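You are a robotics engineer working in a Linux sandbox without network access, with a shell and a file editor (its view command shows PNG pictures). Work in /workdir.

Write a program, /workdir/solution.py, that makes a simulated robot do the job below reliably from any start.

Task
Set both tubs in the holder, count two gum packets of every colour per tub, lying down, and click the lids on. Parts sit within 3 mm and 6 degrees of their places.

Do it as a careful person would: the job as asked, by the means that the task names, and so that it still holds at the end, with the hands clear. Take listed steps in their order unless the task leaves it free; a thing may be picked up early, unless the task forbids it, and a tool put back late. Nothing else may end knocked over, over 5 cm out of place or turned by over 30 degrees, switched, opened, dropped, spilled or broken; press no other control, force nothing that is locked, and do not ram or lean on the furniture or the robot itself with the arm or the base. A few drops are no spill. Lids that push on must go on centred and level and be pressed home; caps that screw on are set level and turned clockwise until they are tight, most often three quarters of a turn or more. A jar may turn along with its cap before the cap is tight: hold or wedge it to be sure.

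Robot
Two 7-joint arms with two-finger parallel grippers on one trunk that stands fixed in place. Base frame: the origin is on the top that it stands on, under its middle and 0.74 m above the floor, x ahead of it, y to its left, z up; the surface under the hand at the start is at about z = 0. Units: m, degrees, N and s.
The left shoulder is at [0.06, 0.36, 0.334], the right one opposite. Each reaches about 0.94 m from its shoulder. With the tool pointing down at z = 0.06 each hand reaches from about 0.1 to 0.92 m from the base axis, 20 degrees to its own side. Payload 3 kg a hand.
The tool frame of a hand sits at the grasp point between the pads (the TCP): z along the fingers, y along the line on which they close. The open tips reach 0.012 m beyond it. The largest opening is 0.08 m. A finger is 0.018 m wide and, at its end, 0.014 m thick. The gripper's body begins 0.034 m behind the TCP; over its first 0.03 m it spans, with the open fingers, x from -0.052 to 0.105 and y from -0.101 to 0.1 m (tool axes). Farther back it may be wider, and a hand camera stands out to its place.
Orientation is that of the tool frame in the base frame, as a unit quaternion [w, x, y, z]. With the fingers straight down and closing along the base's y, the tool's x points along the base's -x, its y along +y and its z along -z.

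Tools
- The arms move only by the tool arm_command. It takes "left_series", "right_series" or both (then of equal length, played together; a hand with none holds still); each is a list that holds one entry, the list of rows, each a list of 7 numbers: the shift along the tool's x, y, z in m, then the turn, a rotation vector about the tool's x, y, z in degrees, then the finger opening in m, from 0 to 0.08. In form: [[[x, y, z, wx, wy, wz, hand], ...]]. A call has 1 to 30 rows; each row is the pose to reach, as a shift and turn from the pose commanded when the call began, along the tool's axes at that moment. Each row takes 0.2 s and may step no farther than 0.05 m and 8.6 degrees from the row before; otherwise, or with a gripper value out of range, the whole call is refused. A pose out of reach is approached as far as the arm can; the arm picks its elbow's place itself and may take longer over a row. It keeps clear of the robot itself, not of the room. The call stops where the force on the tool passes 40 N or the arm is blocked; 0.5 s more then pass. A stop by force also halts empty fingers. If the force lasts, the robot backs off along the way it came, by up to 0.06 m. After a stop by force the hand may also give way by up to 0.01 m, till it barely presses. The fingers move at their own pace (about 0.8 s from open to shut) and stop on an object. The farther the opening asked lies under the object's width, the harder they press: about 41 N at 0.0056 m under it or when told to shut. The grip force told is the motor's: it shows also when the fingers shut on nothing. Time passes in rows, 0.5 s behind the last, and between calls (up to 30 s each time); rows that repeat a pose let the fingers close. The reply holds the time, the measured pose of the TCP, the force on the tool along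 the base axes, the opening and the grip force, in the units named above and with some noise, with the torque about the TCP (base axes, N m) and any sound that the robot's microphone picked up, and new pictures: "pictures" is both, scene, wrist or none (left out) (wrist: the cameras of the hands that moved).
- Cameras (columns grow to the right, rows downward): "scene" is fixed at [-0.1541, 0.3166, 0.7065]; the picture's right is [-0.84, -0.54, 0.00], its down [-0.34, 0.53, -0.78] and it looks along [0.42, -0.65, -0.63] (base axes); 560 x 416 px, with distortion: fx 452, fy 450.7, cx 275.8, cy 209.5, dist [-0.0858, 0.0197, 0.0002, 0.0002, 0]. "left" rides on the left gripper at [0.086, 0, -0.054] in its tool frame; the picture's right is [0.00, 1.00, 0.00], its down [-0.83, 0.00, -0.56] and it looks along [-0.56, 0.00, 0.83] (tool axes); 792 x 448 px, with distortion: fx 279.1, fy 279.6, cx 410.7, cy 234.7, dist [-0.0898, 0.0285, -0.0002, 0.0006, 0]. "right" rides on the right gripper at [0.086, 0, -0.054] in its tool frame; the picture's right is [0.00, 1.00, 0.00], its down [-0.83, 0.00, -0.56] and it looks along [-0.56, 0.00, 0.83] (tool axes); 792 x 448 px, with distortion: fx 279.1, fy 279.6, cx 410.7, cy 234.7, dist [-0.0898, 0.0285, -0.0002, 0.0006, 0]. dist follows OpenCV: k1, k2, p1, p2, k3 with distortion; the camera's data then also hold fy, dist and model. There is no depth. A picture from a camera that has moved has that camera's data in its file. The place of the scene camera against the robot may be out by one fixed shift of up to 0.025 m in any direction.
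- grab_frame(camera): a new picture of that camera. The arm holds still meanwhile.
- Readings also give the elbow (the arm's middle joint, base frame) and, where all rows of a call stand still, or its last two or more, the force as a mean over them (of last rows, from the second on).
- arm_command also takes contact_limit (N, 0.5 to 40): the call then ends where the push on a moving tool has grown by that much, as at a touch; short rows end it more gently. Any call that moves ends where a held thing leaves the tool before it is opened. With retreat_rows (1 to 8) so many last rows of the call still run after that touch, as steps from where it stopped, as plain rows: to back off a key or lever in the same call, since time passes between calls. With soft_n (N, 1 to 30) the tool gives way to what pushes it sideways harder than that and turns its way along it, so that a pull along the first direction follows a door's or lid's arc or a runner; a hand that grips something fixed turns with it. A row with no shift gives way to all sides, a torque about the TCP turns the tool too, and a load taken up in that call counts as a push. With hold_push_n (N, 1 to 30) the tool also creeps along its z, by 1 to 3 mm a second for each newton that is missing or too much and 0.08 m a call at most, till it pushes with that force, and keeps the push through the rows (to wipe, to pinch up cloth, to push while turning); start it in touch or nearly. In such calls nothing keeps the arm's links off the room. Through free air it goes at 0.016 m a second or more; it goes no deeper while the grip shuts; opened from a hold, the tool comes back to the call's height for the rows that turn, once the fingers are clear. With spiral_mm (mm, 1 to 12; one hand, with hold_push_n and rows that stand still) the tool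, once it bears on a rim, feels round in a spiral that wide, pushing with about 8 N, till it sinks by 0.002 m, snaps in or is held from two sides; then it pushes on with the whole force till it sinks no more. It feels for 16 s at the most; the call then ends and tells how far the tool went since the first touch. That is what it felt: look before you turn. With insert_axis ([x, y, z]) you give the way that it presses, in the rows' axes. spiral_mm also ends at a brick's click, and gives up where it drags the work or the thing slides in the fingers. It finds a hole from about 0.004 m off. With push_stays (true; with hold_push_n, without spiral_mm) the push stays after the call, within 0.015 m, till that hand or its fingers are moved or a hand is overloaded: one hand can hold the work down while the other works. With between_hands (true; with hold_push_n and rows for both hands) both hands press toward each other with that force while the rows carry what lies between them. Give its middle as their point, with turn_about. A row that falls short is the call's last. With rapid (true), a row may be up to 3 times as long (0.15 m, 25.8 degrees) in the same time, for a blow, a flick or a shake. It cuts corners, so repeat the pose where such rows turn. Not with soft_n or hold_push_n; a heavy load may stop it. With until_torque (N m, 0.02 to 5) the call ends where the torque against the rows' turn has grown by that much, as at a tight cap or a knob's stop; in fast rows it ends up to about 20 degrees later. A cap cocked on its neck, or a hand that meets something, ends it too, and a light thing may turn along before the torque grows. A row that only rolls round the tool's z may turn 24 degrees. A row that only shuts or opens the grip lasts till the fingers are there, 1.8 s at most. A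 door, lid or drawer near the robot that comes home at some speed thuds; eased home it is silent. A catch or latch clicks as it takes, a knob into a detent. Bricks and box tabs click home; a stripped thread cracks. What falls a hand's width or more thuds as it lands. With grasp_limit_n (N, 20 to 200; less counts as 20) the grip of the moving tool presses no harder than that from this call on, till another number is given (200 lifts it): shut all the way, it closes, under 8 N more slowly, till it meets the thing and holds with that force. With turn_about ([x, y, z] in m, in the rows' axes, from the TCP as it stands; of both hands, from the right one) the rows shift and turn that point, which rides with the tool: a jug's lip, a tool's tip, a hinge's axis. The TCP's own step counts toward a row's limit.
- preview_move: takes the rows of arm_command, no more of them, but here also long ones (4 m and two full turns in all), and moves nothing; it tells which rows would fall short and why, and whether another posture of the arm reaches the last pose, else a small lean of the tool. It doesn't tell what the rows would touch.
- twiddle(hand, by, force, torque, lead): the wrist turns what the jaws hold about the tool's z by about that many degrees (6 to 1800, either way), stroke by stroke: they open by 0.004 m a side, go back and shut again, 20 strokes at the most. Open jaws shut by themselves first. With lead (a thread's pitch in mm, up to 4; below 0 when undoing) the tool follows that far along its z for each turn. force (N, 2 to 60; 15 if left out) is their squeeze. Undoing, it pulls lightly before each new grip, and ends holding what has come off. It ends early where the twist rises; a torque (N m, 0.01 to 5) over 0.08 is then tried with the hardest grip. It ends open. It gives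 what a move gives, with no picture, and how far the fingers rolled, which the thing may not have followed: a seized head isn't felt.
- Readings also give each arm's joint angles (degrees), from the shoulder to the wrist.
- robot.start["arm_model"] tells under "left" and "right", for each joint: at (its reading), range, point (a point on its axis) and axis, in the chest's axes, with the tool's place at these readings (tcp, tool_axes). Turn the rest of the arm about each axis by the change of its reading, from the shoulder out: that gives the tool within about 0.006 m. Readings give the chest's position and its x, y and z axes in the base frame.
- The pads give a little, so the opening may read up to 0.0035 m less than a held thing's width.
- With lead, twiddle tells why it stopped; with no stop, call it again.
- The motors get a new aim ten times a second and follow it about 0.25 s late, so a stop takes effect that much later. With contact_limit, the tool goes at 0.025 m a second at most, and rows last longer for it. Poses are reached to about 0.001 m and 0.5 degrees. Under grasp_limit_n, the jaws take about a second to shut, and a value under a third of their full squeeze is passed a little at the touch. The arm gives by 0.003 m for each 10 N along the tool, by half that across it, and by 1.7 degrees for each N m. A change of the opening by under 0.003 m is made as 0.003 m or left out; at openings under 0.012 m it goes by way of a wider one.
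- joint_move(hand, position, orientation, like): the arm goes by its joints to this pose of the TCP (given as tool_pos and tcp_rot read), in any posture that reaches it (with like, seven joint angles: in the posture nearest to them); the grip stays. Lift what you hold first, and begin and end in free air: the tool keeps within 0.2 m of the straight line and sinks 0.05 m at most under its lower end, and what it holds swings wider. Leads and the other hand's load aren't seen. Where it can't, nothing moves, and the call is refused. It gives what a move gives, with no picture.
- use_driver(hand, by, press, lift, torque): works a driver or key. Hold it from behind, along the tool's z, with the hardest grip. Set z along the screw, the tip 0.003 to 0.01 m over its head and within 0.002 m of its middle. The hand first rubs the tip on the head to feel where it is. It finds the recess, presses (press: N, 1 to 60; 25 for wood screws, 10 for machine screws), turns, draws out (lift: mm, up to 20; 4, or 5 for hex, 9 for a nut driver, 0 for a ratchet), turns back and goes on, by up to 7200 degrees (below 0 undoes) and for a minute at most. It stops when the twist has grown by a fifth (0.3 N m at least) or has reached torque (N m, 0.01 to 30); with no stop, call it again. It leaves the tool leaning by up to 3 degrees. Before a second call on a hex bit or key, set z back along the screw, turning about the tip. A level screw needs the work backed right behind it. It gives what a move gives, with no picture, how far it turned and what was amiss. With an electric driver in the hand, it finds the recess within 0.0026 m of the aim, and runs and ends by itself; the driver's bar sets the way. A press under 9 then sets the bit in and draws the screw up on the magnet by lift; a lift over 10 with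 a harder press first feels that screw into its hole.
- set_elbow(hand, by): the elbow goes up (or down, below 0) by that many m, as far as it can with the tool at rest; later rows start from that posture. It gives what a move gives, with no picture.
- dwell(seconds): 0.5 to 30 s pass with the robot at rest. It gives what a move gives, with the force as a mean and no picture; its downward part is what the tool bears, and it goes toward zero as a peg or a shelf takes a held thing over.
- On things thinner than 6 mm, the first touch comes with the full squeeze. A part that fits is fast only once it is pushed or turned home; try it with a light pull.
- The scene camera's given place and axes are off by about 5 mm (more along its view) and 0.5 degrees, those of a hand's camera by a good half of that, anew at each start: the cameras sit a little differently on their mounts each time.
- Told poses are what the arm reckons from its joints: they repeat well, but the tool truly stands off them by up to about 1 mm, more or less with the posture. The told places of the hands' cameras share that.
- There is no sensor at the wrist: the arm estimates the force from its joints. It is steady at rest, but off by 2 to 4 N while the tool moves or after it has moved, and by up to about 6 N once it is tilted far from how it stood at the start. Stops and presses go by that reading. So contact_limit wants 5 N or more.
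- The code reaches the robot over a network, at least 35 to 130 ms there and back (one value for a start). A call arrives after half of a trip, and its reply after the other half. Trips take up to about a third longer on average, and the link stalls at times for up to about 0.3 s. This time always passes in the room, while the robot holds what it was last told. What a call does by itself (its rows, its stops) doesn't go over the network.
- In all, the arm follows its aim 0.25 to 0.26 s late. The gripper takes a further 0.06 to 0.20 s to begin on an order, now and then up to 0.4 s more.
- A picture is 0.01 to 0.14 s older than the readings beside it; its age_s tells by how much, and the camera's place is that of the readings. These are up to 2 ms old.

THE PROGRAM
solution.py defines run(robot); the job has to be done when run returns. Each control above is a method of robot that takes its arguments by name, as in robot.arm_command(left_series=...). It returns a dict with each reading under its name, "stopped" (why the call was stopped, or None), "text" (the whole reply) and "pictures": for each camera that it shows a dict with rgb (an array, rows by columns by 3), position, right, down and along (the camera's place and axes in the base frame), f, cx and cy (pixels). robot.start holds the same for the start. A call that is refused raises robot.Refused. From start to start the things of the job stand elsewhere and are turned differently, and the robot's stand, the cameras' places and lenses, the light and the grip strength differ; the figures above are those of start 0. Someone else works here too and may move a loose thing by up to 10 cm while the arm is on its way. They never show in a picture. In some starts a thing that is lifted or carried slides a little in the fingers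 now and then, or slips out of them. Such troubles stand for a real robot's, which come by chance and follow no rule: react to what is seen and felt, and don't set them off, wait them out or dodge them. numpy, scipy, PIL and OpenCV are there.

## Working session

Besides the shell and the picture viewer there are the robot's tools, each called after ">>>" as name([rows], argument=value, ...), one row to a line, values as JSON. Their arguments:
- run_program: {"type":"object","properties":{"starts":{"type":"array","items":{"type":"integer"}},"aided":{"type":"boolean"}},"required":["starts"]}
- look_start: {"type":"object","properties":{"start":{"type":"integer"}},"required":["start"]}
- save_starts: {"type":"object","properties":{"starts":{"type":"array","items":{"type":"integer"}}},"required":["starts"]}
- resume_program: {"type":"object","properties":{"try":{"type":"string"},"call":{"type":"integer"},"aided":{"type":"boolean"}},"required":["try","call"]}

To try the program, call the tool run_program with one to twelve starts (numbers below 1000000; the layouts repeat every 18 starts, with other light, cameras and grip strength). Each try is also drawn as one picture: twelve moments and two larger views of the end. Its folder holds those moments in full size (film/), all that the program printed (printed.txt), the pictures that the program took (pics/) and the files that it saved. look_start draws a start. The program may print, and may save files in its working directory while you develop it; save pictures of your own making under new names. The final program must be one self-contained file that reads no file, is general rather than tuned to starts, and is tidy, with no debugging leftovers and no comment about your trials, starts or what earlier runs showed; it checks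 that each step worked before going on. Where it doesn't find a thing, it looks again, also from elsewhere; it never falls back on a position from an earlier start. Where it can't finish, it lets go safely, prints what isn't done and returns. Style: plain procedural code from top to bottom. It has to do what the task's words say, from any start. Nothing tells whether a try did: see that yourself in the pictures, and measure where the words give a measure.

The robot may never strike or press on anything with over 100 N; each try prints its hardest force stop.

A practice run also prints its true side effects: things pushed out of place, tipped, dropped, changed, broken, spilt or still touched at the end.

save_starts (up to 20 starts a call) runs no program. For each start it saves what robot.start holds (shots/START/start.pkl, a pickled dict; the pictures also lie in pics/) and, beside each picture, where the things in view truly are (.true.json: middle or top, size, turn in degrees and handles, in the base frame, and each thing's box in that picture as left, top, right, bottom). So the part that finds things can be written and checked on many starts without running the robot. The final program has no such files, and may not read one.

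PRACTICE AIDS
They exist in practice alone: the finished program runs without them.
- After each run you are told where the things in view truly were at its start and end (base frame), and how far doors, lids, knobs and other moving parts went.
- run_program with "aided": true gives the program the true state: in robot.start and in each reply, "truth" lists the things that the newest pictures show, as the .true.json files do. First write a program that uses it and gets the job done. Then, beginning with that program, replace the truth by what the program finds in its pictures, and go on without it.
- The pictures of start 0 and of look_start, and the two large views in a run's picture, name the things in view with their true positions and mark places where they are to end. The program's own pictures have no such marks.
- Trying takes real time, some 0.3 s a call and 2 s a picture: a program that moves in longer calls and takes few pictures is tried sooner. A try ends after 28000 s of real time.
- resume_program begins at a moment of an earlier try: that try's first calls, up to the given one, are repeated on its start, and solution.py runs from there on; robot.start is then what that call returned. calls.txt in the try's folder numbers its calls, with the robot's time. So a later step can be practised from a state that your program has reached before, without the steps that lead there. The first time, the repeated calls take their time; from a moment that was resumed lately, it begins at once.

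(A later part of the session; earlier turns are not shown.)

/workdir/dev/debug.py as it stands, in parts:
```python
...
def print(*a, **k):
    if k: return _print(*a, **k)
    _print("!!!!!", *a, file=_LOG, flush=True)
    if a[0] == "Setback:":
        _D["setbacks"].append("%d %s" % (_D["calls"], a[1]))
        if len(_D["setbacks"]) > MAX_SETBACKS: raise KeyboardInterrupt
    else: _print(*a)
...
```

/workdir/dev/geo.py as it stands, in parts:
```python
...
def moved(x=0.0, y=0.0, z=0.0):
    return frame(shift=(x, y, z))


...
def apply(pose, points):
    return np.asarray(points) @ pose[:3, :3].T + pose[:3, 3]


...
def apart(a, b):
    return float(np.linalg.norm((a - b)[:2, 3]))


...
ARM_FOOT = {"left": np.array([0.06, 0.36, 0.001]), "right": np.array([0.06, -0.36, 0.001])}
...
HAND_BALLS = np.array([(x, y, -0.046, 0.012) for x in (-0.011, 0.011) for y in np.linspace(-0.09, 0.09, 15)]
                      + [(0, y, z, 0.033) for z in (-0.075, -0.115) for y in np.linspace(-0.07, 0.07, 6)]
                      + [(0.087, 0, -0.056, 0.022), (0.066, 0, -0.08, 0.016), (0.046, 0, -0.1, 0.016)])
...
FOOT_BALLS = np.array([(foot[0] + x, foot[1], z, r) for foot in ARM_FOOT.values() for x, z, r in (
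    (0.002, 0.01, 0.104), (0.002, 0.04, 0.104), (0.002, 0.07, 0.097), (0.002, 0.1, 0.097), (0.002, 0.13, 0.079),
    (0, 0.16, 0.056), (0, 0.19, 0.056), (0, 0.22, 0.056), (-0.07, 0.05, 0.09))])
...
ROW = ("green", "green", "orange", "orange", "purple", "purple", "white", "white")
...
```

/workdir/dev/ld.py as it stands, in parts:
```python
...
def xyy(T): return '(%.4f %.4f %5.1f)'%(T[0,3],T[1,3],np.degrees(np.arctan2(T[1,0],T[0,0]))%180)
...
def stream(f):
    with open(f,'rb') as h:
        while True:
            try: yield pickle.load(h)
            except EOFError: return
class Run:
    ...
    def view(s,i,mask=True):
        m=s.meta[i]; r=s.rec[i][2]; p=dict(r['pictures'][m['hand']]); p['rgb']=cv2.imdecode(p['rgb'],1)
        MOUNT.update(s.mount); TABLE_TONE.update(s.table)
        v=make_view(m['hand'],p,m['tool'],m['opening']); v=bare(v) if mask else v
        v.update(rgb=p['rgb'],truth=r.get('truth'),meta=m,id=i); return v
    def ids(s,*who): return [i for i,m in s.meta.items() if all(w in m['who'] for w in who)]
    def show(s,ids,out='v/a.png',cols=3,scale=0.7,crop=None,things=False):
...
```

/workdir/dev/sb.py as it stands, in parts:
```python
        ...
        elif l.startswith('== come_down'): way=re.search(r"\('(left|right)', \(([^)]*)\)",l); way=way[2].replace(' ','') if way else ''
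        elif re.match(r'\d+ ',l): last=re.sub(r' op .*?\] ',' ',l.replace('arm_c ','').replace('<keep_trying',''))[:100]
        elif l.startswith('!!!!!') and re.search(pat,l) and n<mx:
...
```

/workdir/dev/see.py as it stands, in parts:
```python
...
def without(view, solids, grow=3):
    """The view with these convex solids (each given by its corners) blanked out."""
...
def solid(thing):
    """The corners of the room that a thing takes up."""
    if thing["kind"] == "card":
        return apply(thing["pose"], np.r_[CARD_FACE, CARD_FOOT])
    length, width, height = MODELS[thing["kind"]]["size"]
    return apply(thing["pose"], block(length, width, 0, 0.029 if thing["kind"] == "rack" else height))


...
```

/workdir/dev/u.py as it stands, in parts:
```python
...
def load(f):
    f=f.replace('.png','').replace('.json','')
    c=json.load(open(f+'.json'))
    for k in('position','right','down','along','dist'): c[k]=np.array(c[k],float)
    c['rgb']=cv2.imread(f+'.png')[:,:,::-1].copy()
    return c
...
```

```bash
cd /workdir && dev/lg 016_start142 60 78 170 | grep -v "hop<" | sed -E 's/<keep_trying//; s/ F \[[^]]*\]//; s/ op .*//' | head -24; for a in "136 58" "138 70" "143 60"; do set -- $a; dev/lg 016_start$1 $(($2-3)) $2 170 | grep -E "refit|come_down \(" ; done; python3 - <<'EOF'
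exec(open('/workdir/dev/ld.py').read())
R=Run('016_start142'); ids=[i for i in R.ids('come_down') if i<80]; R.show(ids[:2]+[64],things=True,scale=0.6)
EOF
```

```text
62 t136 snap<views_from r [0.1665, 0.1799, 0.1995]
     refit rack True [0.79] (0.1462 0.1802 0.0000 y87.3) moved 0.8  0.0s
   card (0.5042 -0.0538 0.0000 y2.8) 0.66
   card (0.5079 0.7580 0.0000 y0.2) 0.62
   rack (0.2516 -0.3030 0.0000 y97.5) 0.77
   rack (0.1462 0.1802 0.0000 y87.3) 0.74
   holder (0.2197 -0.0785 0.0000 y89.6) 0.77
   lid (0.4482 -0.4496 0.0000 y168.8) 0.84
   lid (0.2897 0.2046 0.0000 y168.6) 0.75
   tub (0.3488 -0.1332 0.0000 y47.5) 0.51
   tub (0.3310 0.0517 0.0000 y29.0) 0.44
   green (0.2040 -0.2397 0.0085 y7.5) 0
   orange (0.2813 -0.2295 0.0085 y7.5) 0
   green (0.2100 -0.2853 0.0085 y7.5) 0
   orange (0.2873 -0.2751 0.0085 y7.5) 0
   purple (0.2160 -0.3309 0.0085 y7.5) 0
   purple (0.2933 -0.3207 0.0085 y7.5) 0
   green (0.2219 -0.3765 0.0085 y7.5) 0
   green (0.2993 -0.3663 0.0085 y7.5) 0
   white (0.1105 0.2509 0.0085 y177.3) 0
   white (0.1884 0.2473 0.0085 y177.3) 0
   white (0.1083 0.2050 0.0085 y177.3) 0
   orange (0.1863 0.2013 0.0085 y177.3) 0
   white (0.1062 0.1590 0.0085 y177.3) 0
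     refit tub True [0.55] (0.4317 -0.2487 0.0000 y5.7) moved 2.4 err[-0.3 -0.7 0.0 mm 0.7 deg tilt 0] 0.0s
     refit tub False [0.14] (0.4317 -0.2487 0.0000 y5.7) moved 0.0 err[-27.3 -56.7 0.0 mm -1.3 deg tilt 0] 0.0s
== come_down ('tub', '(0.4717 -0.1613 0.0000 y70.8)', ('left', (0.08, 180, 0, 0, 0, 0.0), 0), (0.3), 'None')
     refit tub False [0.0] (0.4717 -0.1613 0.0000 y70.8) moved 0.0 err[2.7 -2.3 0.0 mm -1.2 deg tilt 0] 0.1s
     refit rack True [0.82] (0.3034 0.2764 0.0000 y78.6) moved 2.3  0.0s
== come_down ('tub', '(0.4195 0.0924 0.0000 y83.4)', ('left', (0.08, 180, 0, 0, 0, 0.0), 0), (0.2), 'None')
     refit tub True [0.05, 0.58, 0.56, 0.07, 0.1, 0.41, 0.32, 0.17, 0.21, 0.23, 0.45, 0.34, 0.34, 0.58, 0.45] (0.4646 0.0151 0.0000 y87.5) moved 89.5 err[1.6 -3.9 0.0 mm 
```

View /workdir/v/a.png

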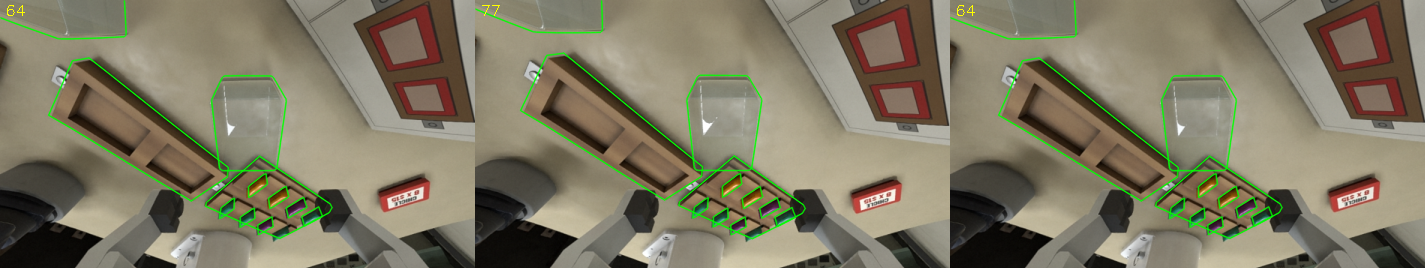

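```bash
cd /workdir && grep -E "refit|come_down \(" runs/016_start142/log.txt | sed -n 8,16p | cut -c1-170; cat > dev/t17.py <<'EOF'
exec(open('/workdir/dev/ld.py').read())
rows=[]
for f in sorted(glob.glob('runs/01[146]_*/rec.pkl')):
    for i,(n,kw,r) in enumerate(stream(f)):
        if n=='arm_command' and isinstance(r,dict):
            h='left' if 'left_series' in kw else 'right'
            if min(norm(np.array(r[h+'_tool_pos'][:2])-p[:2]) for p in ARM_FOOT.values())>0.25: continue
            w,*v=r[h+'_tcp_rot']; T=moved(*r[h+'_tool_pos']); T[:3,:3]=Rotation.from_quat([*v,w]).as_matrix()
            rows.append(("robot's body" in r['text'],f[5:17],i,h,T,np.array(r[h+'_joint angles']),r[h+'_opening']))
pickle.dump(rows,open('v/body.pkl','wb'))
for b,n,i,h,T,J,o in rows:
    if b and abs(J[4])<100:
        foot=min(ARM_FOOT.values(),key=lambda p:norm(p[:2]-T[:2,3]))
        P=apply(T,HAND_BALLS[:,:3]); d=norm(P[:,None]-FOOT_BALLS[:,:3],axis=-1)-HAND_BALLS[:,3:]-FOOT_BALLS[:,3]; a,c=np.unravel_index(d.argmin(),d.shape)
        print(n,i,h[0],T[:3,3],'gap %.0f'%(d.min()*1000),HAND_BALLS[a],'foot',c%9,'ball r %.3f z %.3f'%(norm(P[a,:2]-foot[:2]),P[a,2]))
EOF
python3 dev/t17.py
```

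```text
     refit tub False [0.3, 0.31, 0.28, 0.11, 0.05, 0.22, 0.21, 0.31] (0.3467 -0.1330 0.0000 y48.5) moved 0.0 err[-0.3 1.0 0.0 mm -0.5 deg tilt 0] 0.2s
     refit tub True [0.5] (0.3476 -0.1329 0.0000 y48.3) moved 0.9 err[0.6 1.1 0.0 mm -0.7 deg tilt 0] 0.0s
== come_down ('tub', '(0.3476 -0.1329 0.0000 y48.3)', ('right', (0.08, 180, 0, 0, 0, 0.0), 0), np.float64(0.3), 'None')
     refit tub False [0.0] (0.3476 -0.1329 0.0000 y48.3) moved 0.0 err[0.6 1.1 0.0 mm -0.7 deg tilt 0] 0.1s
     refit tub False [0.31, 0.3, 0.23, 0.15, 0.14, 0.23, 0.22, 0.3] (0.3467 -0.1329 0.0000 y48.5) moved 0.0 err[-0.3 1.1 0.0 mm -0.5 deg tilt 0] 0.2s
     refit tub True [0.51] (0.3493 -0.1336 0.0000 y51.4) moved 2.6 err[2.3 0.4 0.0 mm 2.4 deg tilt 0] 0.0s
== come_down ('tub', '(0.3493 -0.1336 0.0000 y51.4)', ('right', (0.08, 180, 0, 0, 0, 0.0), 0), np.float64(0.3), 'None')
     refit tub False [0.0] (0.3493 -0.1336 0.0000 y51.4) moved 0.0 err[2.3 0.4 0.0 mm 2.4 deg tilt 0] 0.1s
     refit tub False [0.28, 0.29, 0.23, 0.09, 0.09, 0.24, 0.2, 0.3] (0.3469 -0.1327 0.0000 y48.3) moved 0.0 err[-0.1 1.3 0.0 mm -0.7 deg tilt 0] 0.2s
014_start110 186 r [0.246 0.261 0.069] gap 12 [ 0.087  0.    -0.056  0.022] foot 3 ball r 0.130 z 0.125
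014_start114 611 l [ 0.16  -0.19   0.102] gap 16 [ 0.011 -0.09  -0.046  0.012] foot 3 ball r 0.112 z 0.157
014_start114 615 l [ 0.157 -0.193  0.089] gap 16 [ 0.011 -0.09  -0.046  0.012] foot 3 ball r 0.114 z 0.152
014_start114 619 l [ 0.157 -0.196  0.092] gap 16 [-0.011  0.09  -0.046  0.012] foot 3 ball r 0.112 z 0.156
014_start118 348 l [ 0.207 -0.337  0.075] gap 32 [-0.011  0.039 -0.046  0.012] foot 3 ball r 0.140 z 0.129
014_start118 353 l [ 0.208 -0.338  0.077] gap 33 [-0.011  0.039 -0.046  0.012] foot 3 ball r 0.141 z 0.128
014_start118 357 l [ 0.209 -0.338  0.073] gap 34 [-0.011  0.039 -0.046  0.012] foot 3 ball r 0.142 z 0.126
014_start118 361 l [ 0.208 -0.338  0.073] gap 32 [-0.011  0.039 -0.046  0.012] foot 3 ball r 0.141 z 0.124
016_start137 395 r [0.19  0.282 0.104] gap 31 [-0.011 -0.064 -0.046  0.012] foot 3 ball r 0.128 z 0.161
016_start138 283 l [ 0.208 -0.337  0.107] gap 34 [-0.011  0.039 -0.046  0.012] foot 3 ball r 0.134 z 0.153
016_start138 287 l [ 0.208 -0.336  0.099] gap 37 [-0.011  0.039 -0.046  0.012] foot 3 ball r 0.140 z 0.146
016_start138 291 l [ 0.208 -0.336  0.107] gap 35 [-0.011  0.039 -0.046  0.012] foot 3 ball r 0.134 z 0.157
016_start138 453 l [ 0.203 -0.388  0.103] gap 36 [-0.011 -0.026 -0.046  0.012] foot 3 ball r 0.139 z 0.147
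```

```bash
cd /workdir && cat > dev/t18.py <<'EOF'
exec(open('/workdir/dev/ld.py').read())
R=Run('016_start142'); v=R.view(64)
for t in v['meta']['things']:
    if t['kind'] not in ROW: print(t['kind'],round(float(np.isnan(without(v,[solid(t)],1)['tone'][...,0]).mean()),2),end='; ')
print()
rows=pickle.load(open('v/body.pkl','rb'))
B=np.array([r[4] for r in rows if r[0] and abs(r[5][4])<100]); O=np.array([r[4] for r in rows if not r[0]]); print(len(B),len(O))
res=[]
for zc in (-0.03,-0.04,-0.05,-0.06,-0.07,-0.085):
  for yl in (0.04,0.05,0.06,0.07):
    C=np.array([(0,y,zc) for y in np.linspace(-yl,yl,7)])
    for zf in (0.09,0.11,0.13,0.15,0.17):
        F=np.array([(f[0],f[1],zf) for f in ARM_FOOT.values()])
        g=lambda T: norm((C@T[:,:3,:3].transpose(0,2,1)+T[:,None,:3,3])[:,:,None]-F,axis=-1).min((1,2))
        b=g(B)[1:]; o=g(O); res.append((b.max()-o.min(),zc,yl,zf,b.min(),b.max(),o.min(),np.sort(o)[10]))
for r in sorted(res)[:8]: print(np.array(r))
EOF
python3 dev/t18.py
```

```text
card 0.83; card 0.16; rack 0.21; rack 0.17; holder 0.25; lid 0.18; lid 0.16; tub 0.22; tub 0.2; 
13 1207
[ 0.008 -0.04   0.05   0.15   0.14   0.155  0.147  0.149]
[ 0.009 -0.03   0.05   0.13   0.141  0.152  0.144  0.149]
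[ 0.01  -0.04   0.05   0.13   0.142  0.154  0.144  0.149]
[ 0.01  -0.05   0.05   0.15   0.141  0.156  0.146  0.15 ]
[ 0.011 -0.06   0.05   0.17   0.141  0.158  0.147  0.151]
[ 0.013 -0.03   0.05   0.11   0.144  0.154  0.141  0.147]
[ 0.013 -0.04   0.06   0.15   0.139  0.155  0.142  0.146]
[ 0.013 -0.05   0.06   0.15   0.14   0.155  0.142  0.148]
```

```bash
cd /workdir && grep -H "STOP" runs/016_*/log.txt | grep -v "changed by as much" | sed -E 's/runs.016_start//; s/.log.txt//; s/<keep_trying//; s/arm_c //; s/stopped in row ([0-9]+) \((left|right) hand\): /r\1 /; s/ op [0-9.]+ \[[^]]*\]//' | cut -c1-150 | awk '!/^141/ || ++n<6'; grep -E "== easing|refit rack.*moved [0-9]{2}|!!!!!" runs/016_start141/log.txt | cut -c1-190 | sed 's/np.float64//'; dev/lg 016_start141 $(grep -m1 -E "shift.*STOP.*(passed|40)" runs/016_start141/log.txt | awk '{print $1-3, $1+2}') 170 | sed -E 's/<keep_trying//; s/ op [0-9.]+ \[[^]]*\]//'
```

```text
132:617 t1095 feel_round<close_tub r [0.3192, -0.2781, 0.087] F [1.7, 1.8, 4.2]  STOP r3 it sank and bears again, or is held from two sides; the comma
132:645 t1153 feel_round<close_tub l [0.3178, -0.3796, 0.0901] F [0.8, -0.3, 0.6]  STOP r3 it sank and bears again, or is held from two sides; the com
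132:672 t1233 feel_round<close_tub l [0.3213, -0.3846, 0.0881] F [-1.7, 2.4, -0.4]  STOP r3 it sank and bears again, or is held from two sides; the co
132:694 t1266 shift<tidy_rack l [0.2252, -0.1321, 0.0269] F [-0.5, 1.2, -2.1]  STOP r5 the force on the tool passed its limit at 40 N (the readings ar
133:109 t242 feel_round<seat_tub l [0.3192, -0.3786, 0.0652] F [1.6, -2.5, 2.3]  STOP r3 it sank and bears again, or is held from two sides; the comma
133:556 t944 feel_round<close_tub l [0.3188, -0.3779, 0.0884] F [-0.3, -0.8, 2.4]  STOP r3 it sank and bears again, or is held from two sides; the com
133:588 t1001 feel_round<close_tub r [0.3215, -0.48, 0.0879] F [-1.9, -0.3, 1.1]  STOP r3 it sank and bears again, or is held from two sides; the comm
134:552 t1045 feel_round<close_tub l [0.321, -0.3791, 0.0876] F [2.1, -0.9, 1.4]  STOP r3 it sank and bears again, or is held from two sides; the comm
134:604 t1145 feel_round<close_tub r [0.3191, -0.4903, 0.0878] F [0.8, 0.5, 0.6]  STOP r3 it sank and bears again, or is held from two sides; the comm
135:92 t197 feel_round<seat_tub r [0.3197, -0.1821, 0.061] F [1.4, 0.0, 1.1]  STOP r3 it sank and bears again, or is held from two sides; the commande
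135:433 t740 shift<fetch r [0.2728, 0.1741, 0.0275] F [0.9, -0.7, -0.6]  STOP r4 the force on the tool passed its limit at 40 N (the readings are from
135:599 t974 feel_round<close_tub l [0.3207, -0.0778, 0.0875] F [-0.6, -1.2, 1.7]  STOP r3 it sank and bears again, or is held from two sides; the com
135:625 t1023 feel_round<close_tub l [0.319, -0.1801, 0.0881] F [0.7, -1.0, 2.1]  STOP r3 it sank and bears again, or is held from two sides; the comm
136:96 t191 feel_round<seat_tub l [0.3198, -0.1721, 0.0604] F [-1.3, -0.6, 0.6]  STOP r3 it sank and bears again, or is held from two sides; the comma
136:282 t485 shift<fetch l [0.3054, -0.398, 0.0262] F [-1.4, -0.2, 0.3]  STOP r7 the force on the tool passed its limit at 40 N (the readings are from
136:314 t534 shift<fetch l [0.3011, -0.3558, 0.0263] F [-1.5, -0.8, 0.2]  STOP r4 the force on the tool passed its limit at 40 N (the readings are fro
136:337 t571 shift<fetch l [0.296, -0.3639, 0.0263] F [-0.4, -1.7, 2.2]  STOP r7 the force on the tool passed its limit at 40 N (the readings are from
136:588 t950 feel_round<close_tub l [0.321, -0.0784, 0.0875] F [-1.6, -0.3, 1.4]  STOP r3 it sank and bears again, or is held from two sides; the comm
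136:616 t1001 feel_round<close_tub r [0.3196, -0.1823, 0.0877] F [1.6, 0.9, 2.6]  STOP r3 it sank and bears again, or is held from two sides; the comm
137:75 t162 feel_round<seat_tub r [0.3204, -0.0806, 0.0601] F [-0.3, 0.0, 0.1]  STOP r3 it sank and bears again, or is held from two sides; the comman
137:512 t850 feel_round<close_tub l [0.3213, 0.0328, 0.0889] F [-0.1, -0.4, 2.9]  STOP r3 it sank and bears again, or is held from two sides; the comm
137:537 t893 feel_round<close_tub l [0.3194, -0.0729, 0.0882] F [-0.9, 0.3, 1.7]  STOP r3 it sank and bears again, or is held from two sides; the comm
138:488 t831 feel_round<close_tub l [0.3219, -0.0251, 0.0886] F [0.1, -2.5, 1.8]  STOP r3 it sank and bears again, or is held from two sides; the comm
138:516 t898 feel_round<close_tub r [0.3192, -0.1317, 0.0877] F [0.1, -1.5, 4.0]  STOP r3 it sank and bears again, or is held from two sides; the comm
139:324 t566 shift<fetch r [0.2323, -0.5977, 0.029] F [0.4, -0.5, -0.8]  STOP r7 the force on the tool passed its limit at 40 N (the readings are from
139:407 t737 shift<fetch r [0.3095, -0.5197, 0.029] F [-0.9, -1.2, -0.4]  STOP r7 the force on the tool passed its limit at 40 N (the readings are fro
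139:590 t1051 feel_round<close_tub r [0.3216, -0.1775, 0.0876] F [1.1, -2.3, -0.5]  STOP r3 it sank and bears again, or is held from two sides; the co
139:608 t1082 shift<fetch r [0.5062, -0.0083, 0.0277] F [0.6, -2.9, -0.4]  STOP r5 the force on the tool passed its limit at 40 N (the readings are fr
139:637 t1136 feel_round<close_tub l [0.3211, -0.2726, 0.0882] F [0.8, 2.8, 1.5]  STOP r3 it sank and bears again, or is held from two sides; the comm
140:69 t153 feel_round<seat_tub l [0.269, -0.0294, 0.0602] F [2.0, 0.2, 0.5]  STOP r3 it sank and bears again, or is held from two sides; the commande
140:479 t898 feel_round<close_tub r [0.2695, -0.027, 0.0878] F [-1.1, -1.6, 3.5]  STOP r3 it sank and bears again, or is held from two sides; the comm
140:504 t950 feel_round<close_tub r [0.2712, -0.1316, 0.0879] F [-1.1, 1.9, 2.3]  STOP r3 it sank and bears again, or is held from two sides; the comm
141:297 t552 shift<fetch l [0.2633, -0.2866, 0.0267] F [-0.6, -0.8, 1.3]  STOP r3 the force on the tool passed its limit at 40 N (the readings are fro
141:305 t563 shift<fetch l [0.2667, -0.2878, 0.0267] F [0.8, 1.0, 3.0]  STOP r4 the force on the tool passed its limit at 40 N (the readings are from 
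141:313 t574 shift<fetch l [0.2759, -0.2884, 0.0267] F [-0.1, -1.3, -0.9]  STOP r5 the force on the tool passed its limit at 40 N (the readings are fr
141:427 t761 shift<fetch r [0.1892, 0.09, 0.0265] F [0.1, 0.3, -0.2]  STOP r5 the force on the tool passed its limit at 40 N (the readings are from af
141:435 t773 shift<fetch r [0.1907, 0.0904, 0.0264] F [-0.6, -0.2, -2.1]  STOP r5 the force on the tool passed its limit at 40 N (the readings are fro
143:501 t884 feel_round<close_tub l [0.3206, 0.0239, 0.0883] F [-2.4, -1.0, 2.3]  STOP r3 it sank and bears again, or is held from two sides; the comm
143:529 t939 feel_round<close_tub r [0.321, -0.0839, 0.0886] F [-0.7, 1.3, -0.3]  STOP r3 it sank and bears again, or is held from two sides; the comm
!!!!! Setback: the left arm refuses the way
== easing ('rack', '(0.2609 -0.3645 0.0000 y58.4)', ('left', (0.032, 90, 0, 0, 0.069, 0.039), 0), (2.9), '(0.2939 -0.3645 0.0000 y58.4)') 2s
== easing ('rack', '(0.2592 -0.3663 0.0000 y58.1)', ('left', (0.032, 90, 0, 0, 0.069, 0.039), 0), (2.9), '(0.2922 -0.3663 0.0000 y58.1)') 2s
== easing ('rack', '(0.2601 -0.3668 0.0000 y58.1)', ('left', (0.032, 90, 0, 0, 0.069, 0.039), 0), (2.9), '(0.2931 -0.3668 0.0000 y58.1)') 1s
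     refit rack True [0.56] (0.2631 -0.3681 0.0000 y57.7) moved 10.0  0.0s
== easing ('rack', '(0.2631 -0.3681 0.0000 y57.7)', ('left', (0.06, 180, 0, 0, 0, 0), 0), (2.8), '(0.2961 -0.3681 0.0000 y57.7)') 1s
     refit rack True [0.18, 0.56, 0.08, 0.38, 0.17, 0.57] (0.2810 -0.3677 0.0000 y56.7) moved 14.2  0.3s
== easing ('rack', '(0.1773 0.1894 0.0000 y103.4)', ('right', (0.06, 180, 0, 0, 0.046, 0), 0), (3.0), '(0.1938 0.1608 0.0000 y85.4)') 6s
     refit rack True [0.16, 0.95, 0.51, 0.28, 0.2, 0.96] (0.1809 0.1766 0.0000 y100.0) moved 19.5  0.2s
== easing ('rack', '(0.1809 0.1766 0.0000 y100.0)', ('right', (0.06, 180, 0, 0, 0.046, 0), 0), (2.0), '(0.1809 0.1436 0.0000 y82.0)') 5s
     refit rack True [0.94] (0.1801 0.1561 0.0000 y91.4) moved 11.2  0.0s
== easing ('rack', '(0.1808 0.1570 0.0000 y91.4)', ('right', (0.06, 0, 0, 0, 0.046, 0), 0), (2.0), '(0.1808 0.1240 0.0000 y91.4)') 2s
     refit rack True [0.88] (0.1800 0.1357 0.0000 y92.5) moved 10.8  0.0s
== easing ('rack', '(0.1800 0.1357 0.0000 y92.5)', ('right', (0.06, 0, 0, 0, 0.046, 0), 0), (2.0), '(0.2000 0.1357 0.0000 y92.5)') 2s
== easing ('rack', '(0.1808 0.1359 0.0000 y92.2)', ('right', (0.06, 0, 0, 0, 0.046, 0), 0), (2.0), '(0.2008 0.1359 0.0000 y92.2)') 2s
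== easing ('rack', '(0.1808 0.1362 0.0000 y92.2)', ('right', (0.06, 0, 0, 0, 0.046, 0), 0), (2.0), '(0.2008 0.1362 0.0000 y92.2)') 2s
!!!!! Setback: no white can be reached
== easing ('rack', '(0.1815 0.1364 0.0000 y91.7)', ('right', (0.06, 0, 0, 0, 0.046, 0), 0), (1.9), '(0.2015 0.1364 0.0000 y91.7)') 2s
== easing ('rack', '(0.1816 0.1366 0.0000 y91.6)', ('right', (0.06, 0, 0, 0, 0.046, 0), 0), (1.9), '(0.2016 0.1366 0.0000 y91.6)') 2s
== easing ('rack', '(0.1823 0.1368 0.0000 y91.5)', ('right', (0.06, 0, 0, 0, 0.046, 0), 0), (1.9), '(0.2023 0.1368 0.0000 y91.5)') 2s
== easing ('rack', '(0.1816 0.1371 0.0000 y91.6)', ('right', (0.06, 0, 0, 0, 0.046, 0), 0), (1.9), '(0.2016 0.1371 0.0000 y91.6)') 2s
     refit rack True [0.28, 0.59, 0.36, 0.59] (0.1832 0.1155 0.0000 y91.3) moved 24.3  0.2s
!!!!! Setback: a white is not where it was
!!!!! Setback: the grip on the white missed
!!!!! Setback: the left hand was held up
!!!!! Setback: the grip on the white missed
!!!!! Setback: the left hand was held up
!!!!! Setback: the grip on the white missed
!!!!! Setback: a rack can't be slid back
!!!!! Setback: a rack can't be slid back
     refit rack True [0.91] (0.1794 0.1565 0.0000 y93.8) moved 12.7  0.0s
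!!!!! Not done: a white packet is missing from a tub; a purple packet is missing from a tub; a orange packet is missing from a tub; a purple packet is missing from a tub; a lid is not on
294 t548 snap<come_down l [0.263, -0.287, 0.0595] F [0.7, -0.6, 0.1]   
     refit rack True [0.7] (0.2593 -0.3659 0.0000 y58.3) moved 0.7  0.0s
295 t548 shift<fetch l [0.262, -0.287, 0.0327] F [-0.2, 0.0, 0.9]   
296 t550 shift<fetch l [0.2619, -0.2867, 0.0267] F [-0.4, -0.8, 1.8]  STOP r6 touch 
297 t552 shift<fetch l [0.2633, -0.2866, 0.0267] F [-0.6, -0.8, 1.3]  STOP r3 the force on the tool passed its limit at 40 N (th
298 t553 rise<shift l [0.2634, -0.287, 0.1401] F [-1.1, 0.0, 0.1]   {'stops so far': '1, the hardest at 40 N'}
299 t554 snap<shift l [0.2633, -0.2872, 0.14] F [-1.1, 0.0, 0.2]   {'stops so far': '1, the hardest at 40 N'}
     refit rack True [0.61] (0.2592 -0.3663 0.0000 y58.1) moved 1.2  0.0s
== easing ('rack', '(0.2592 -0.3663 0.0000 y58.1)', ('left', (0.032, 90, 0, 0, 0.069, 0.039), 0), (2.9), '(0.2922 -0.3663 0.0000 y58.1)') 2s
== come_down ('rack', '(0.2592 -0.3663 0.0000 y58.1)', ('left', (0.032, 90, 0, 0, 0.069, 0.039), 0), (2.9), '(0.2922 -0.3663 0.0000 y58.1)')
```

```bash
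cd /workdir && python3 - <<'EOF'
exec(open('/workdir/dev/ld.py').read())
R=Run('016_start141'); ids=[i for i in R.ids('come_down','shift')]; print(ids)
R.show([ids[-2],ids[-1],ids[3],ids[9]],scale=0.95,cols=2)
EOF
grep -E "shift<" runs/01[46]_*/log.txt | grep -v snap | grep -v "rise<" | awk -F'[:_ ]' '{print}' | sed -E 's/runs.(01.)_start([0-9]+).log.txt:/\1 \2 /; s/<[a-z_]+ arm_c//; s/ op [0-9.]+ \[[^]]*\]//; s/STOP stopped in row ([0-9]+) \((left|right) hand\): the force on the tool (changed|passed).*/r\1 \3/; s/\{.*//' | grep -E "^014 (109|111|113|116)|^016 (132|135)" | head -40 | cut -c1-100
```

```text
[292, 294, 300, 302, 308, 310, 318, 320, 374, 376, 383, 385, 413, 415, 422, 424, 430, 432, 439, 441, 449, 451, 457, 459, 466, 468, 474, 476, 584, 586, 593, 595, 602, 604, 610, 612, 620, 622, 628, 630, 636, 638, 645, 647, 655, 657]
014 109 622 t1120 shift l [0.4089, 0.3788, 0.0341] F [1.0, -0.4, 0.7]   
014 109 623 t1122 shift l [0.4091, 0.3781, 0.0273] F [-0.1, 0.0, 1.7]  r6 changed
014 109 624 t1124 shift l [0.4278, 0.378, 0.0273] F [-0.4, 0.3, 2.3]  r4 passed
014 109 717 t1289 shift r [0.4068, -0.0788, 0.0344] F [0.5, 0.2, -1.1]   
014 109 718 t1291 shift r [0.4073, -0.0788, 0.0277] F [-0.1, 0.2, -0.4]  r5 changed
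014 109 719 t1292 shift r [0.4226, -0.0777, 0.0276] F [-1.0, -0.6, 0.1]  r4 passed
014 109 726 t1301 shift r [0.4219, -0.077, 0.0344] F [-0.5, 0.4, 0.6]   
014 109 727 t1303 shift r [0.422, -0.0759, 0.0277] F [0.3, -0.1, 0.7]  r7 changed
014 109 728 t1304 shift r [0.4392, -0.0764, 0.0277] F [-0.2, -1.2, 0.3]  r5 passed
014 113 266 t446 shift l [0.2701, -0.3194, 0.032] F [0.5, 0.0, 2.2]   
014 113 267 t447 shift l [0.2701, -0.3195, 0.0266] F [1.1, -0.8, 4.2]  r5 changed
014 113 268 t449 shift l [0.3055, -0.3205, 0.0265] F [-1.6, -1.5, 9.2]   
014 113 524 t900 shift r [0.1431, 0.0549, 0.0331] F [-1.7, 1.4, 1.1]   
014 113 525 t901 shift r [0.1428, 0.0545, 0.0296] F [-0.2, 0.5, 1.0]  r4 changed
014 113 526 t903 shift r [0.1689, 0.0724, 0.0295] F [-6.1, -1.1, 14.0]   
016 132 547 t975 shift l [0.2072, -0.1636, 0.0318] F [-0.2, -0.9, -0.7]   
016 132 548 t976 shift l [0.2074, -0.1631, 0.0268] F [-0.8, 1.6, -1.3]  r5 changed
016 132 549 t978 shift l [0.222, -0.1363, 0.0269] F [-2.7, -1.9, 5.3]   
016 132 556 t987 shift l [0.2149, -0.1494, 0.032] F [-0.9, 1.0, -0.9]   
016 132 557 t989 shift l [0.2157, -0.1498, 0.0267] F [-1.0, 2.6, 1.5]  r6 changed
016 132 558 t991 shift l [0.2309, -0.1227, 0.0266] F [-2.5, -3.1, 5.4]   
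016 132 692 t1262 shift l [0.2312, -0.1212, 0.0319] F [-1.6, 1.7, -1.1]   
016 132 693 t1264 shift l [0.2316, -0.1206, 0.027] F [-2.1, 2.4, -1.5]  r5 changed
016 132 694 t1266 shift l [0.2252, -0.1321, 0.0269] F [-0.5, 1.2, -2.1]  r5 passed
016 135 431 t737 shift r [0.2745, 0.1711, 0.0324] F [2.3, -0.2, -0.9]   
016 135 432 t739 shift r [0.2746, 0.17, 0.0276] F [2.7, -0.3, -0.7]  r5 changed
016 135 433 t740 shift r [0.2728, 0.1741, 0.0275] F [0.9, -0.7, -0.6]  r4 passed
016 135 440 t754 shift r [0.2744, 0.1734, 0.0315] F [1.8, -1.2, -0.8]   
016 135 441 t755 shift r [0.2747, 0.1732, 0.0276] F [2.0, -2.3, 0.4]  r5 changed
016 135 442 t757 shift r [0.2559, 0.1991, 0.0276] F [0.7, -6.2, 8.7]   
```

View /workdir/v/a.png

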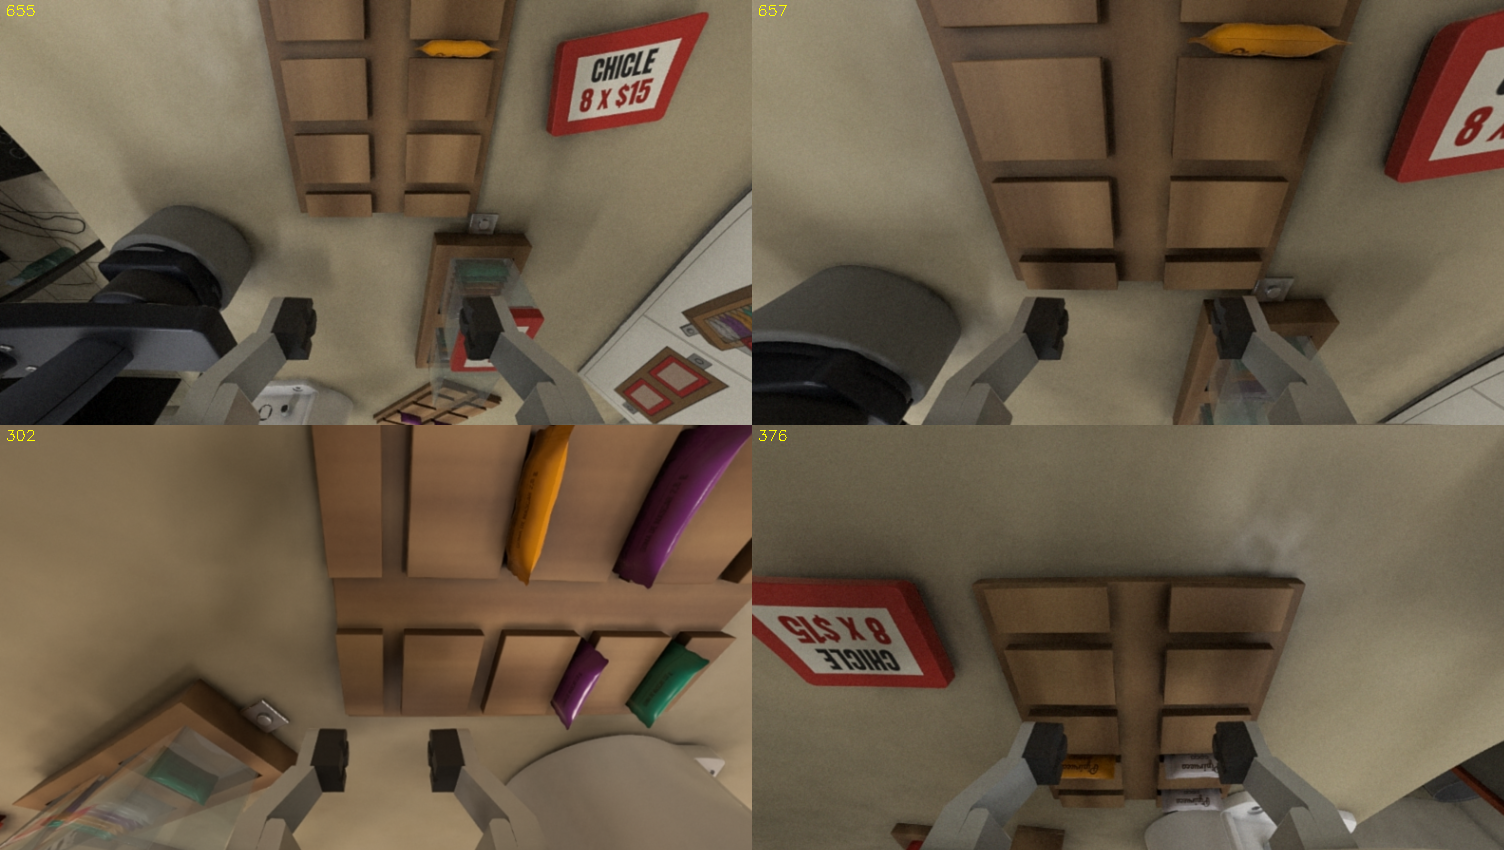

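```bash
cd /workdir && F='s/<keep_trying//; s/ op ([0-9.]+) \[[^]]*\]/ \1/; s/np.float64//'; for a in "132 641 654" "133 82 88" "133 105 109"; do set -- $a; echo "## $a"; dev/lg 016_start$1 $2 $3 150 | sed -E "$F" | grep -v "hop<"; done; python3 - <<'EOF'
exec(open('/workdir/dev/ld.py').read())
for f in sorted(glob.glob('runs/016_*')):
    R=Run(f[5:]); s=''
    for i in R.ids('seat_tub'):
        m=R.meta[i]
        if m['load'] and m['who'][1]=='seat_tub':
            v=R.view(i); H=[t for t in m['things'] if t['kind']=='holder'][0]['pose']
            P=m['tool']@m['load']['hold']; T=[t for t in v['truth'] if t['name'].endswith('tub') and apart(moved(*t['centre']),P)<0.02]
            h=m['hand']; a=np.array(R.rec[i+1][2][h+'_tool_pos']); z=R.rec[i+2][2][h+'_tool_pos'][2]
            c=a-m['tool'][:3,3]+(T[0]['centre'] if T else np.nan)
            s+=' | %s true %.1f %.1f yaw %s z %.0f'%(h[0],(c[0]*1000+5)%10-5,(c[1]*1000+52*np.sign(H[1,3]-c[1])+5)%10-5,T and T[0]['yaw']%180,z*1000)
    print(f[-3:],'holder',xyy(H),s)
EOF
```

```text
## 132 641 654
642 t1140 snap<measure_hold l [0.3213, -0.3827, 0.1344] F [-0.3, 1.0, -1.2] 0.0572   
     hold 
     lid hold [-0.1429  0.      0.      0.     -0.8405  0.    ] [0.67] 
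643 t1141 close_tub l [0.3201, -0.3812, 0.1052] F [-1.9, 1.2, -1.3] 0.0572   
644 t1144 close_tub l [0.3207, -0.3826, 0.0897] F [-0.7, 1.6, 1.2] 0.0572  STOP r11 touch 
645 t1153 feel_round<close_tub l [0.3178, -0.3796, 0.0901] F [0.8, -0.3, 0.6] 0.0572  STOP r3 it sank and bears agai
646 t1154 close_tub l [0.317, -0.3789, 0.1033] F [-0.9, 0.2, -1.2] 0.0572   
647 t1155 close_tub l [0.3198, -0.384, 0.1043] F [-2.6, 1.2, 0.4] 0.0572   
648 t1158 close_tub l [0.32, -0.3854, 0.0927] F [-1.2, -0.2, -0.6] 0.0572  STOP r11 touch 
649 t1175 feel_round<close_tub l [0.3185, -0.388, 0.0905] F [-0.6, 1.6, 8.9] 0.0572   {'the left tool went since the
650 t1176 close_tub l [0.3178, -0.3867, 0.0963] F [-1.9, 1.2, -1.3] 0.0572   
651 t1177 close_tub l [0.3193, -0.377, 0.0962] F [-0.2, 2.2, -3.3] 0.0572   
652 t1179 close_tub l [0.3192, -0.3772, 0.095] F [-1.5, 0.0, 0.0] 0.0572  STOP r5 touch 
653 t1196 feel_round<close_tub l [0.3179, -0.3778, 0.0901] F [3.8, 3.9, 6.0] 0.0572   {'the left tool went since the
654 t1197 close_tub l [0.3146, -0.3771, 0.0982] F [0.1, 1.0, -1.4] 0.0572   
!!!!! Setback: the lid does not go on
## 133 82 88
84 t176 snap<seat_tub l [0.3206, -0.3775, 0.1496] F [0.9, -2.1, 1.2] 0.0576   
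     hold err[-0.4 -3.5 -0.4 mm 0.4 deg tilt 0]
85 t177 seat_tub l [0.3207, -0.3784, 0.095] F [0.0, -2.6, 2.2] 0.0576   
86 t180 lower<seat_tub l [0.3205, -0.3781, 0.072] F [-0.5, -2.2, 2.4] 0.0576  STOP r11 touch 
87 t181 lower<seat_tub l [0.3205, -0.3782, 0.0716] F [0.2, -3.0, 1.8] 0.0576  STOP r4 touch 
88 t198 feel_round<seat_tub l [0.3176, -0.3839, 0.0649] F [16.7, -8.7, 6.9] 0.0576   {'the left tool went since the fi
!!!!! Setback: the tub does not go into its pocket
## 133 105 109
105 t222 snap<seat_tub l [0.3202, -0.3779, 0.1501] F [1.4, -1.8, 1.3] 0.0576   
     hold err[-0.8 -3.8 0.1 mm 0.3 deg tilt 0]
106 t224 seat_tub l [0.3206, -0.3776, 0.0946] F [0.6, -1.6, 1.7] 0.0576   
107 t226 lower<seat_tub l [0.3207, -0.378, 0.071] F [0.0, -1.6, 2.0] 0.0576  STOP r11 touch 
108 t228 lower<seat_tub l [0.3208, -0.3783, 0.0705] F [0.4, -2.3, 2.9] 0.0576  STOP r4 touch 
109 t242 feel_round<seat_tub l [0.3192, -0.3786, 0.0652] F [1.6, -2.5, 2.3] 0.0576  STOP r3 it sank and bears again, 
!!!!! Setback: the tub does not go into its pocket
132 holder (0.3209 -0.3308  90.5)  | l true -0.8 3.0 yaw 90.0 z 62 | l true -0.7 1.0 yaw 91.0 z 59
133 holder (0.3207 -0.4300  90.1)  | r true -0.2 -0.8 yaw 90.0 z 60 | l true 1.1 3.1 yaw 90.0 z 72 | l true 1.4 4.3 yaw 90.0 z 71 | l true 0.1 -0.2 yaw 90.0 z 60
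134 holder (0.3184 -0.4286  89.6)  | r true 0.3 0.5 yaw 90.0 z 60 | r true 0.6 0.6 yaw 89.0 z 60
135 holder (0.3184 -0.1279  89.3)  | l true 1.3 0.7 yaw 89.0 z 60 | r true -0.7 1.4 yaw 90.0 z 72
136 holder (0.3196 -0.1284  89.8)  | l true 0.4 -0.8 yaw 90.0 z 60 | l true 0.5 -1.4 yaw 90.0 z 71
137 holder (0.3269 -0.0363  90.2)  | r true 2.7 0.0 yaw 90.0 z 72 | r true -0.5 -1.3 yaw 90.0 z 60
138 holder (0.3208 -0.0809  89.7)  | l true 0.1 1.3 yaw 90.0 z 60 | l true -1.7 0.9 yaw 90.0 z 60
139 holder (0.3216 -0.2287  89.9)  | l true 1.9 1.1 yaw 90.0 z 70 | l true 0.1 -1.0 yaw 90.0 z 60
140 holder (0.2696 -0.0804  90.0)  | l true -0.8 2.8 yaw 90.0 z 71 | l true 0.9 1.3 yaw 90.0 z 60
141 holder (0.2710 -0.0812  90.2)  | r true 0.2 -0.9 yaw 90.0 z 60 | l true 0.0 0.2 yaw 90.0 z 60
142 holder (0.2710 -0.0812  90.2) 
143 holder (0.3190 -0.0298  90.2)  | l true -0.6 1.0 yaw 90.0 z 60 | l true 0.1 0.0 yaw 90.0 z 60
```

```bash
cd /workdir && python3 - <<'EOF'
exec(open('/workdir/dev/ld.py').read())
for f in sorted(glob.glob('runs/016_*')):
    R=Run(f[5:])
    for i in R.ids('measure_hold'):
        m=R.meta[i]; h=m['hand']; p=lambda k: np.array(R.rec[k][2][h+'_tool_pos'])*1000
        pitch=np.degrees(np.arccos(-m['tool'][2,2])); r=R.rec[i+3][2]
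        extra=[str(v)[:60] for k,v in r.items() if k.startswith('the ')]
        k=next(k for k in range(i+3,i+30) if R.rec[k][1].get(h+'_series',[[[1]]])[0][0][-1]==0)
        print(f[-3:],i,h[0],'p%.0f'%pitch,'touch %.1f'%p(i+2)[2],R.rec[i+2][2].get('heard') or '','end %.1f'%p(i+3)[2],(p(i+3)-p(i+2))[:2].round(1),'%.0fs'%(r['t']-R.rec[i+2][2]['t']),r.get('heard'),'| press',[(round(p(j)[2],1),R.rec[j][2].get('heard') or '') for j in (k+1,k+3)])
r=Run('016_start132').rec[645][2]; print([l[:420] for l in r['text'].split('\n') if not l.startswith(('left_','right_','t:','chest','truth'))][:2])
R=Run('016_start132'); R.show([642]+R.ids('set_down')[-1:]+[i for i in R.ids('close_tub') if i>670][:2],scale=0.9,cols=4,crop=(220,20,600,400))
EOF
```

```text
132 614 r p0 touch 91.6  end 87.0 [-1.7 -0.3] 8s snap | press [(np.float64(87.0), ''), (np.float64(126.7), '')]
132 642 l p0 touch 89.7  end 90.1 [-2.9  3. ] 9s None | press [(np.float64(103.3), ''), (np.float64(92.7), '')]
132 669 l p0 touch 91.9  end 88.1 [ 1.  -0.3] 7s snap | press [(np.float64(88.0), ''), (np.float64(126.3), '')]
133 553 l p0 touch 92.2  end 88.4 [-1.6  0.2] 16s snap | press [(np.float64(88.3), ''), (np.float64(126.1), '')]
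133 585 r p10 touch 89.2  end 87.9 [ 1.4 -0.3] 4s snap | press [(np.float64(87.8), ''), (np.float64(126.1), '')]
134 549 l p0 touch 89.3  end 87.6 [0.4 1.5] 12s snap | press [(np.float64(87.1), ''), (np.float64(125.9), '')]
134 601 r p10 touch 88.9  end 87.8 [-1.4 -0.1] 8s snap | press [(np.float64(87.8), ''), (np.float64(126.1), '')]
135 596 l p0 touch 89.1  end 87.5 [-0.4  0. ] 9s snap | press [(np.float64(87.5), ''), (np.float64(126.5), '')]
135 622 l p0 touch 89.1  end 88.1 [-2.3  0.4] 10s snap | press [(np.float64(88.1), ''), (np.float64(125.9), '')]
136 585 l p0 touch 88.8  end 87.5 [ 1.5 -0.3] 8s snap | press [(np.float64(87.5), ''), (np.float64(125.9), '')]
136 613 r p10 touch 88.8  end 87.7 [-0.3 -0.4] 3s snap | press [(np.float64(87.7), ''), (np.float64(125.9), '')]
137 509 l p0 touch 90.0  end 88.9 [1.8 1.1] 9s snap | press [(np.float64(88.8), ''), (np.float64(125.6), '')]
137 534 l p10 touch 90.0  end 88.2 [-0.6  0.6] 3s snap | press [(np.float64(88.1), ''), (np.float64(126.4), '')]
138 485 l p0 touch 89.5  end 88.6 [2.  2.1] 8s snap | press [(np.float64(88.5), ''), (np.float64(126.3), '')]
138 513 r p0 touch 89.3  end 87.7 [-1.4  1.2] 17s snap | press [(np.float64(87.7), ''), (np.float64(126.3), '')]
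139 587 r p0 touch 88.8  end 87.6 [1.9 0.6] 10s snap | press [(np.float64(87.6), ''), (np.float64(127.2), '')]
139 634 l p10 touch 90.2  end 88.2 [-0.2  0.6] 4s snap | press [(np.float64(88.2), ''), (np.float64(126.6), '')]
140 476 r p0 touch 89.1  end 87.8 [-0.8  0.3] 8s snap | press [(np.float64(87.8), ''), (np.float64(126.1), '')]
140 501 r p10 touch 89.2  end 87.9 [-0.2  0.4] 11s snap | press [(np.float64(87.8), ''), (np.float64(126.3), '')]
141 568 r p0 touch 88.9  end 87.4 [0.1 0.2] 7s snap | press [(np.float64(87.4), ''), (np.float64(126.5), '')]
143 498 l p0 touch 89.6  end 88.3 [1.5 0.4] 5s snap | press [(np.float64(88.3), ''), (np.float64(126.7), '')]
143 526 r p0 touch 89.4  end 88.6 [ 0.9 -0.1] 6s snap | press [(np.float64(88.4), ''), (np.float64(125.9), '')]
["left joints allow a turn about the tool's z of: [200.0, -140.0]", 'the left tool went since the first touch: [-0.0029, 0.0033, 0.0007]']
```

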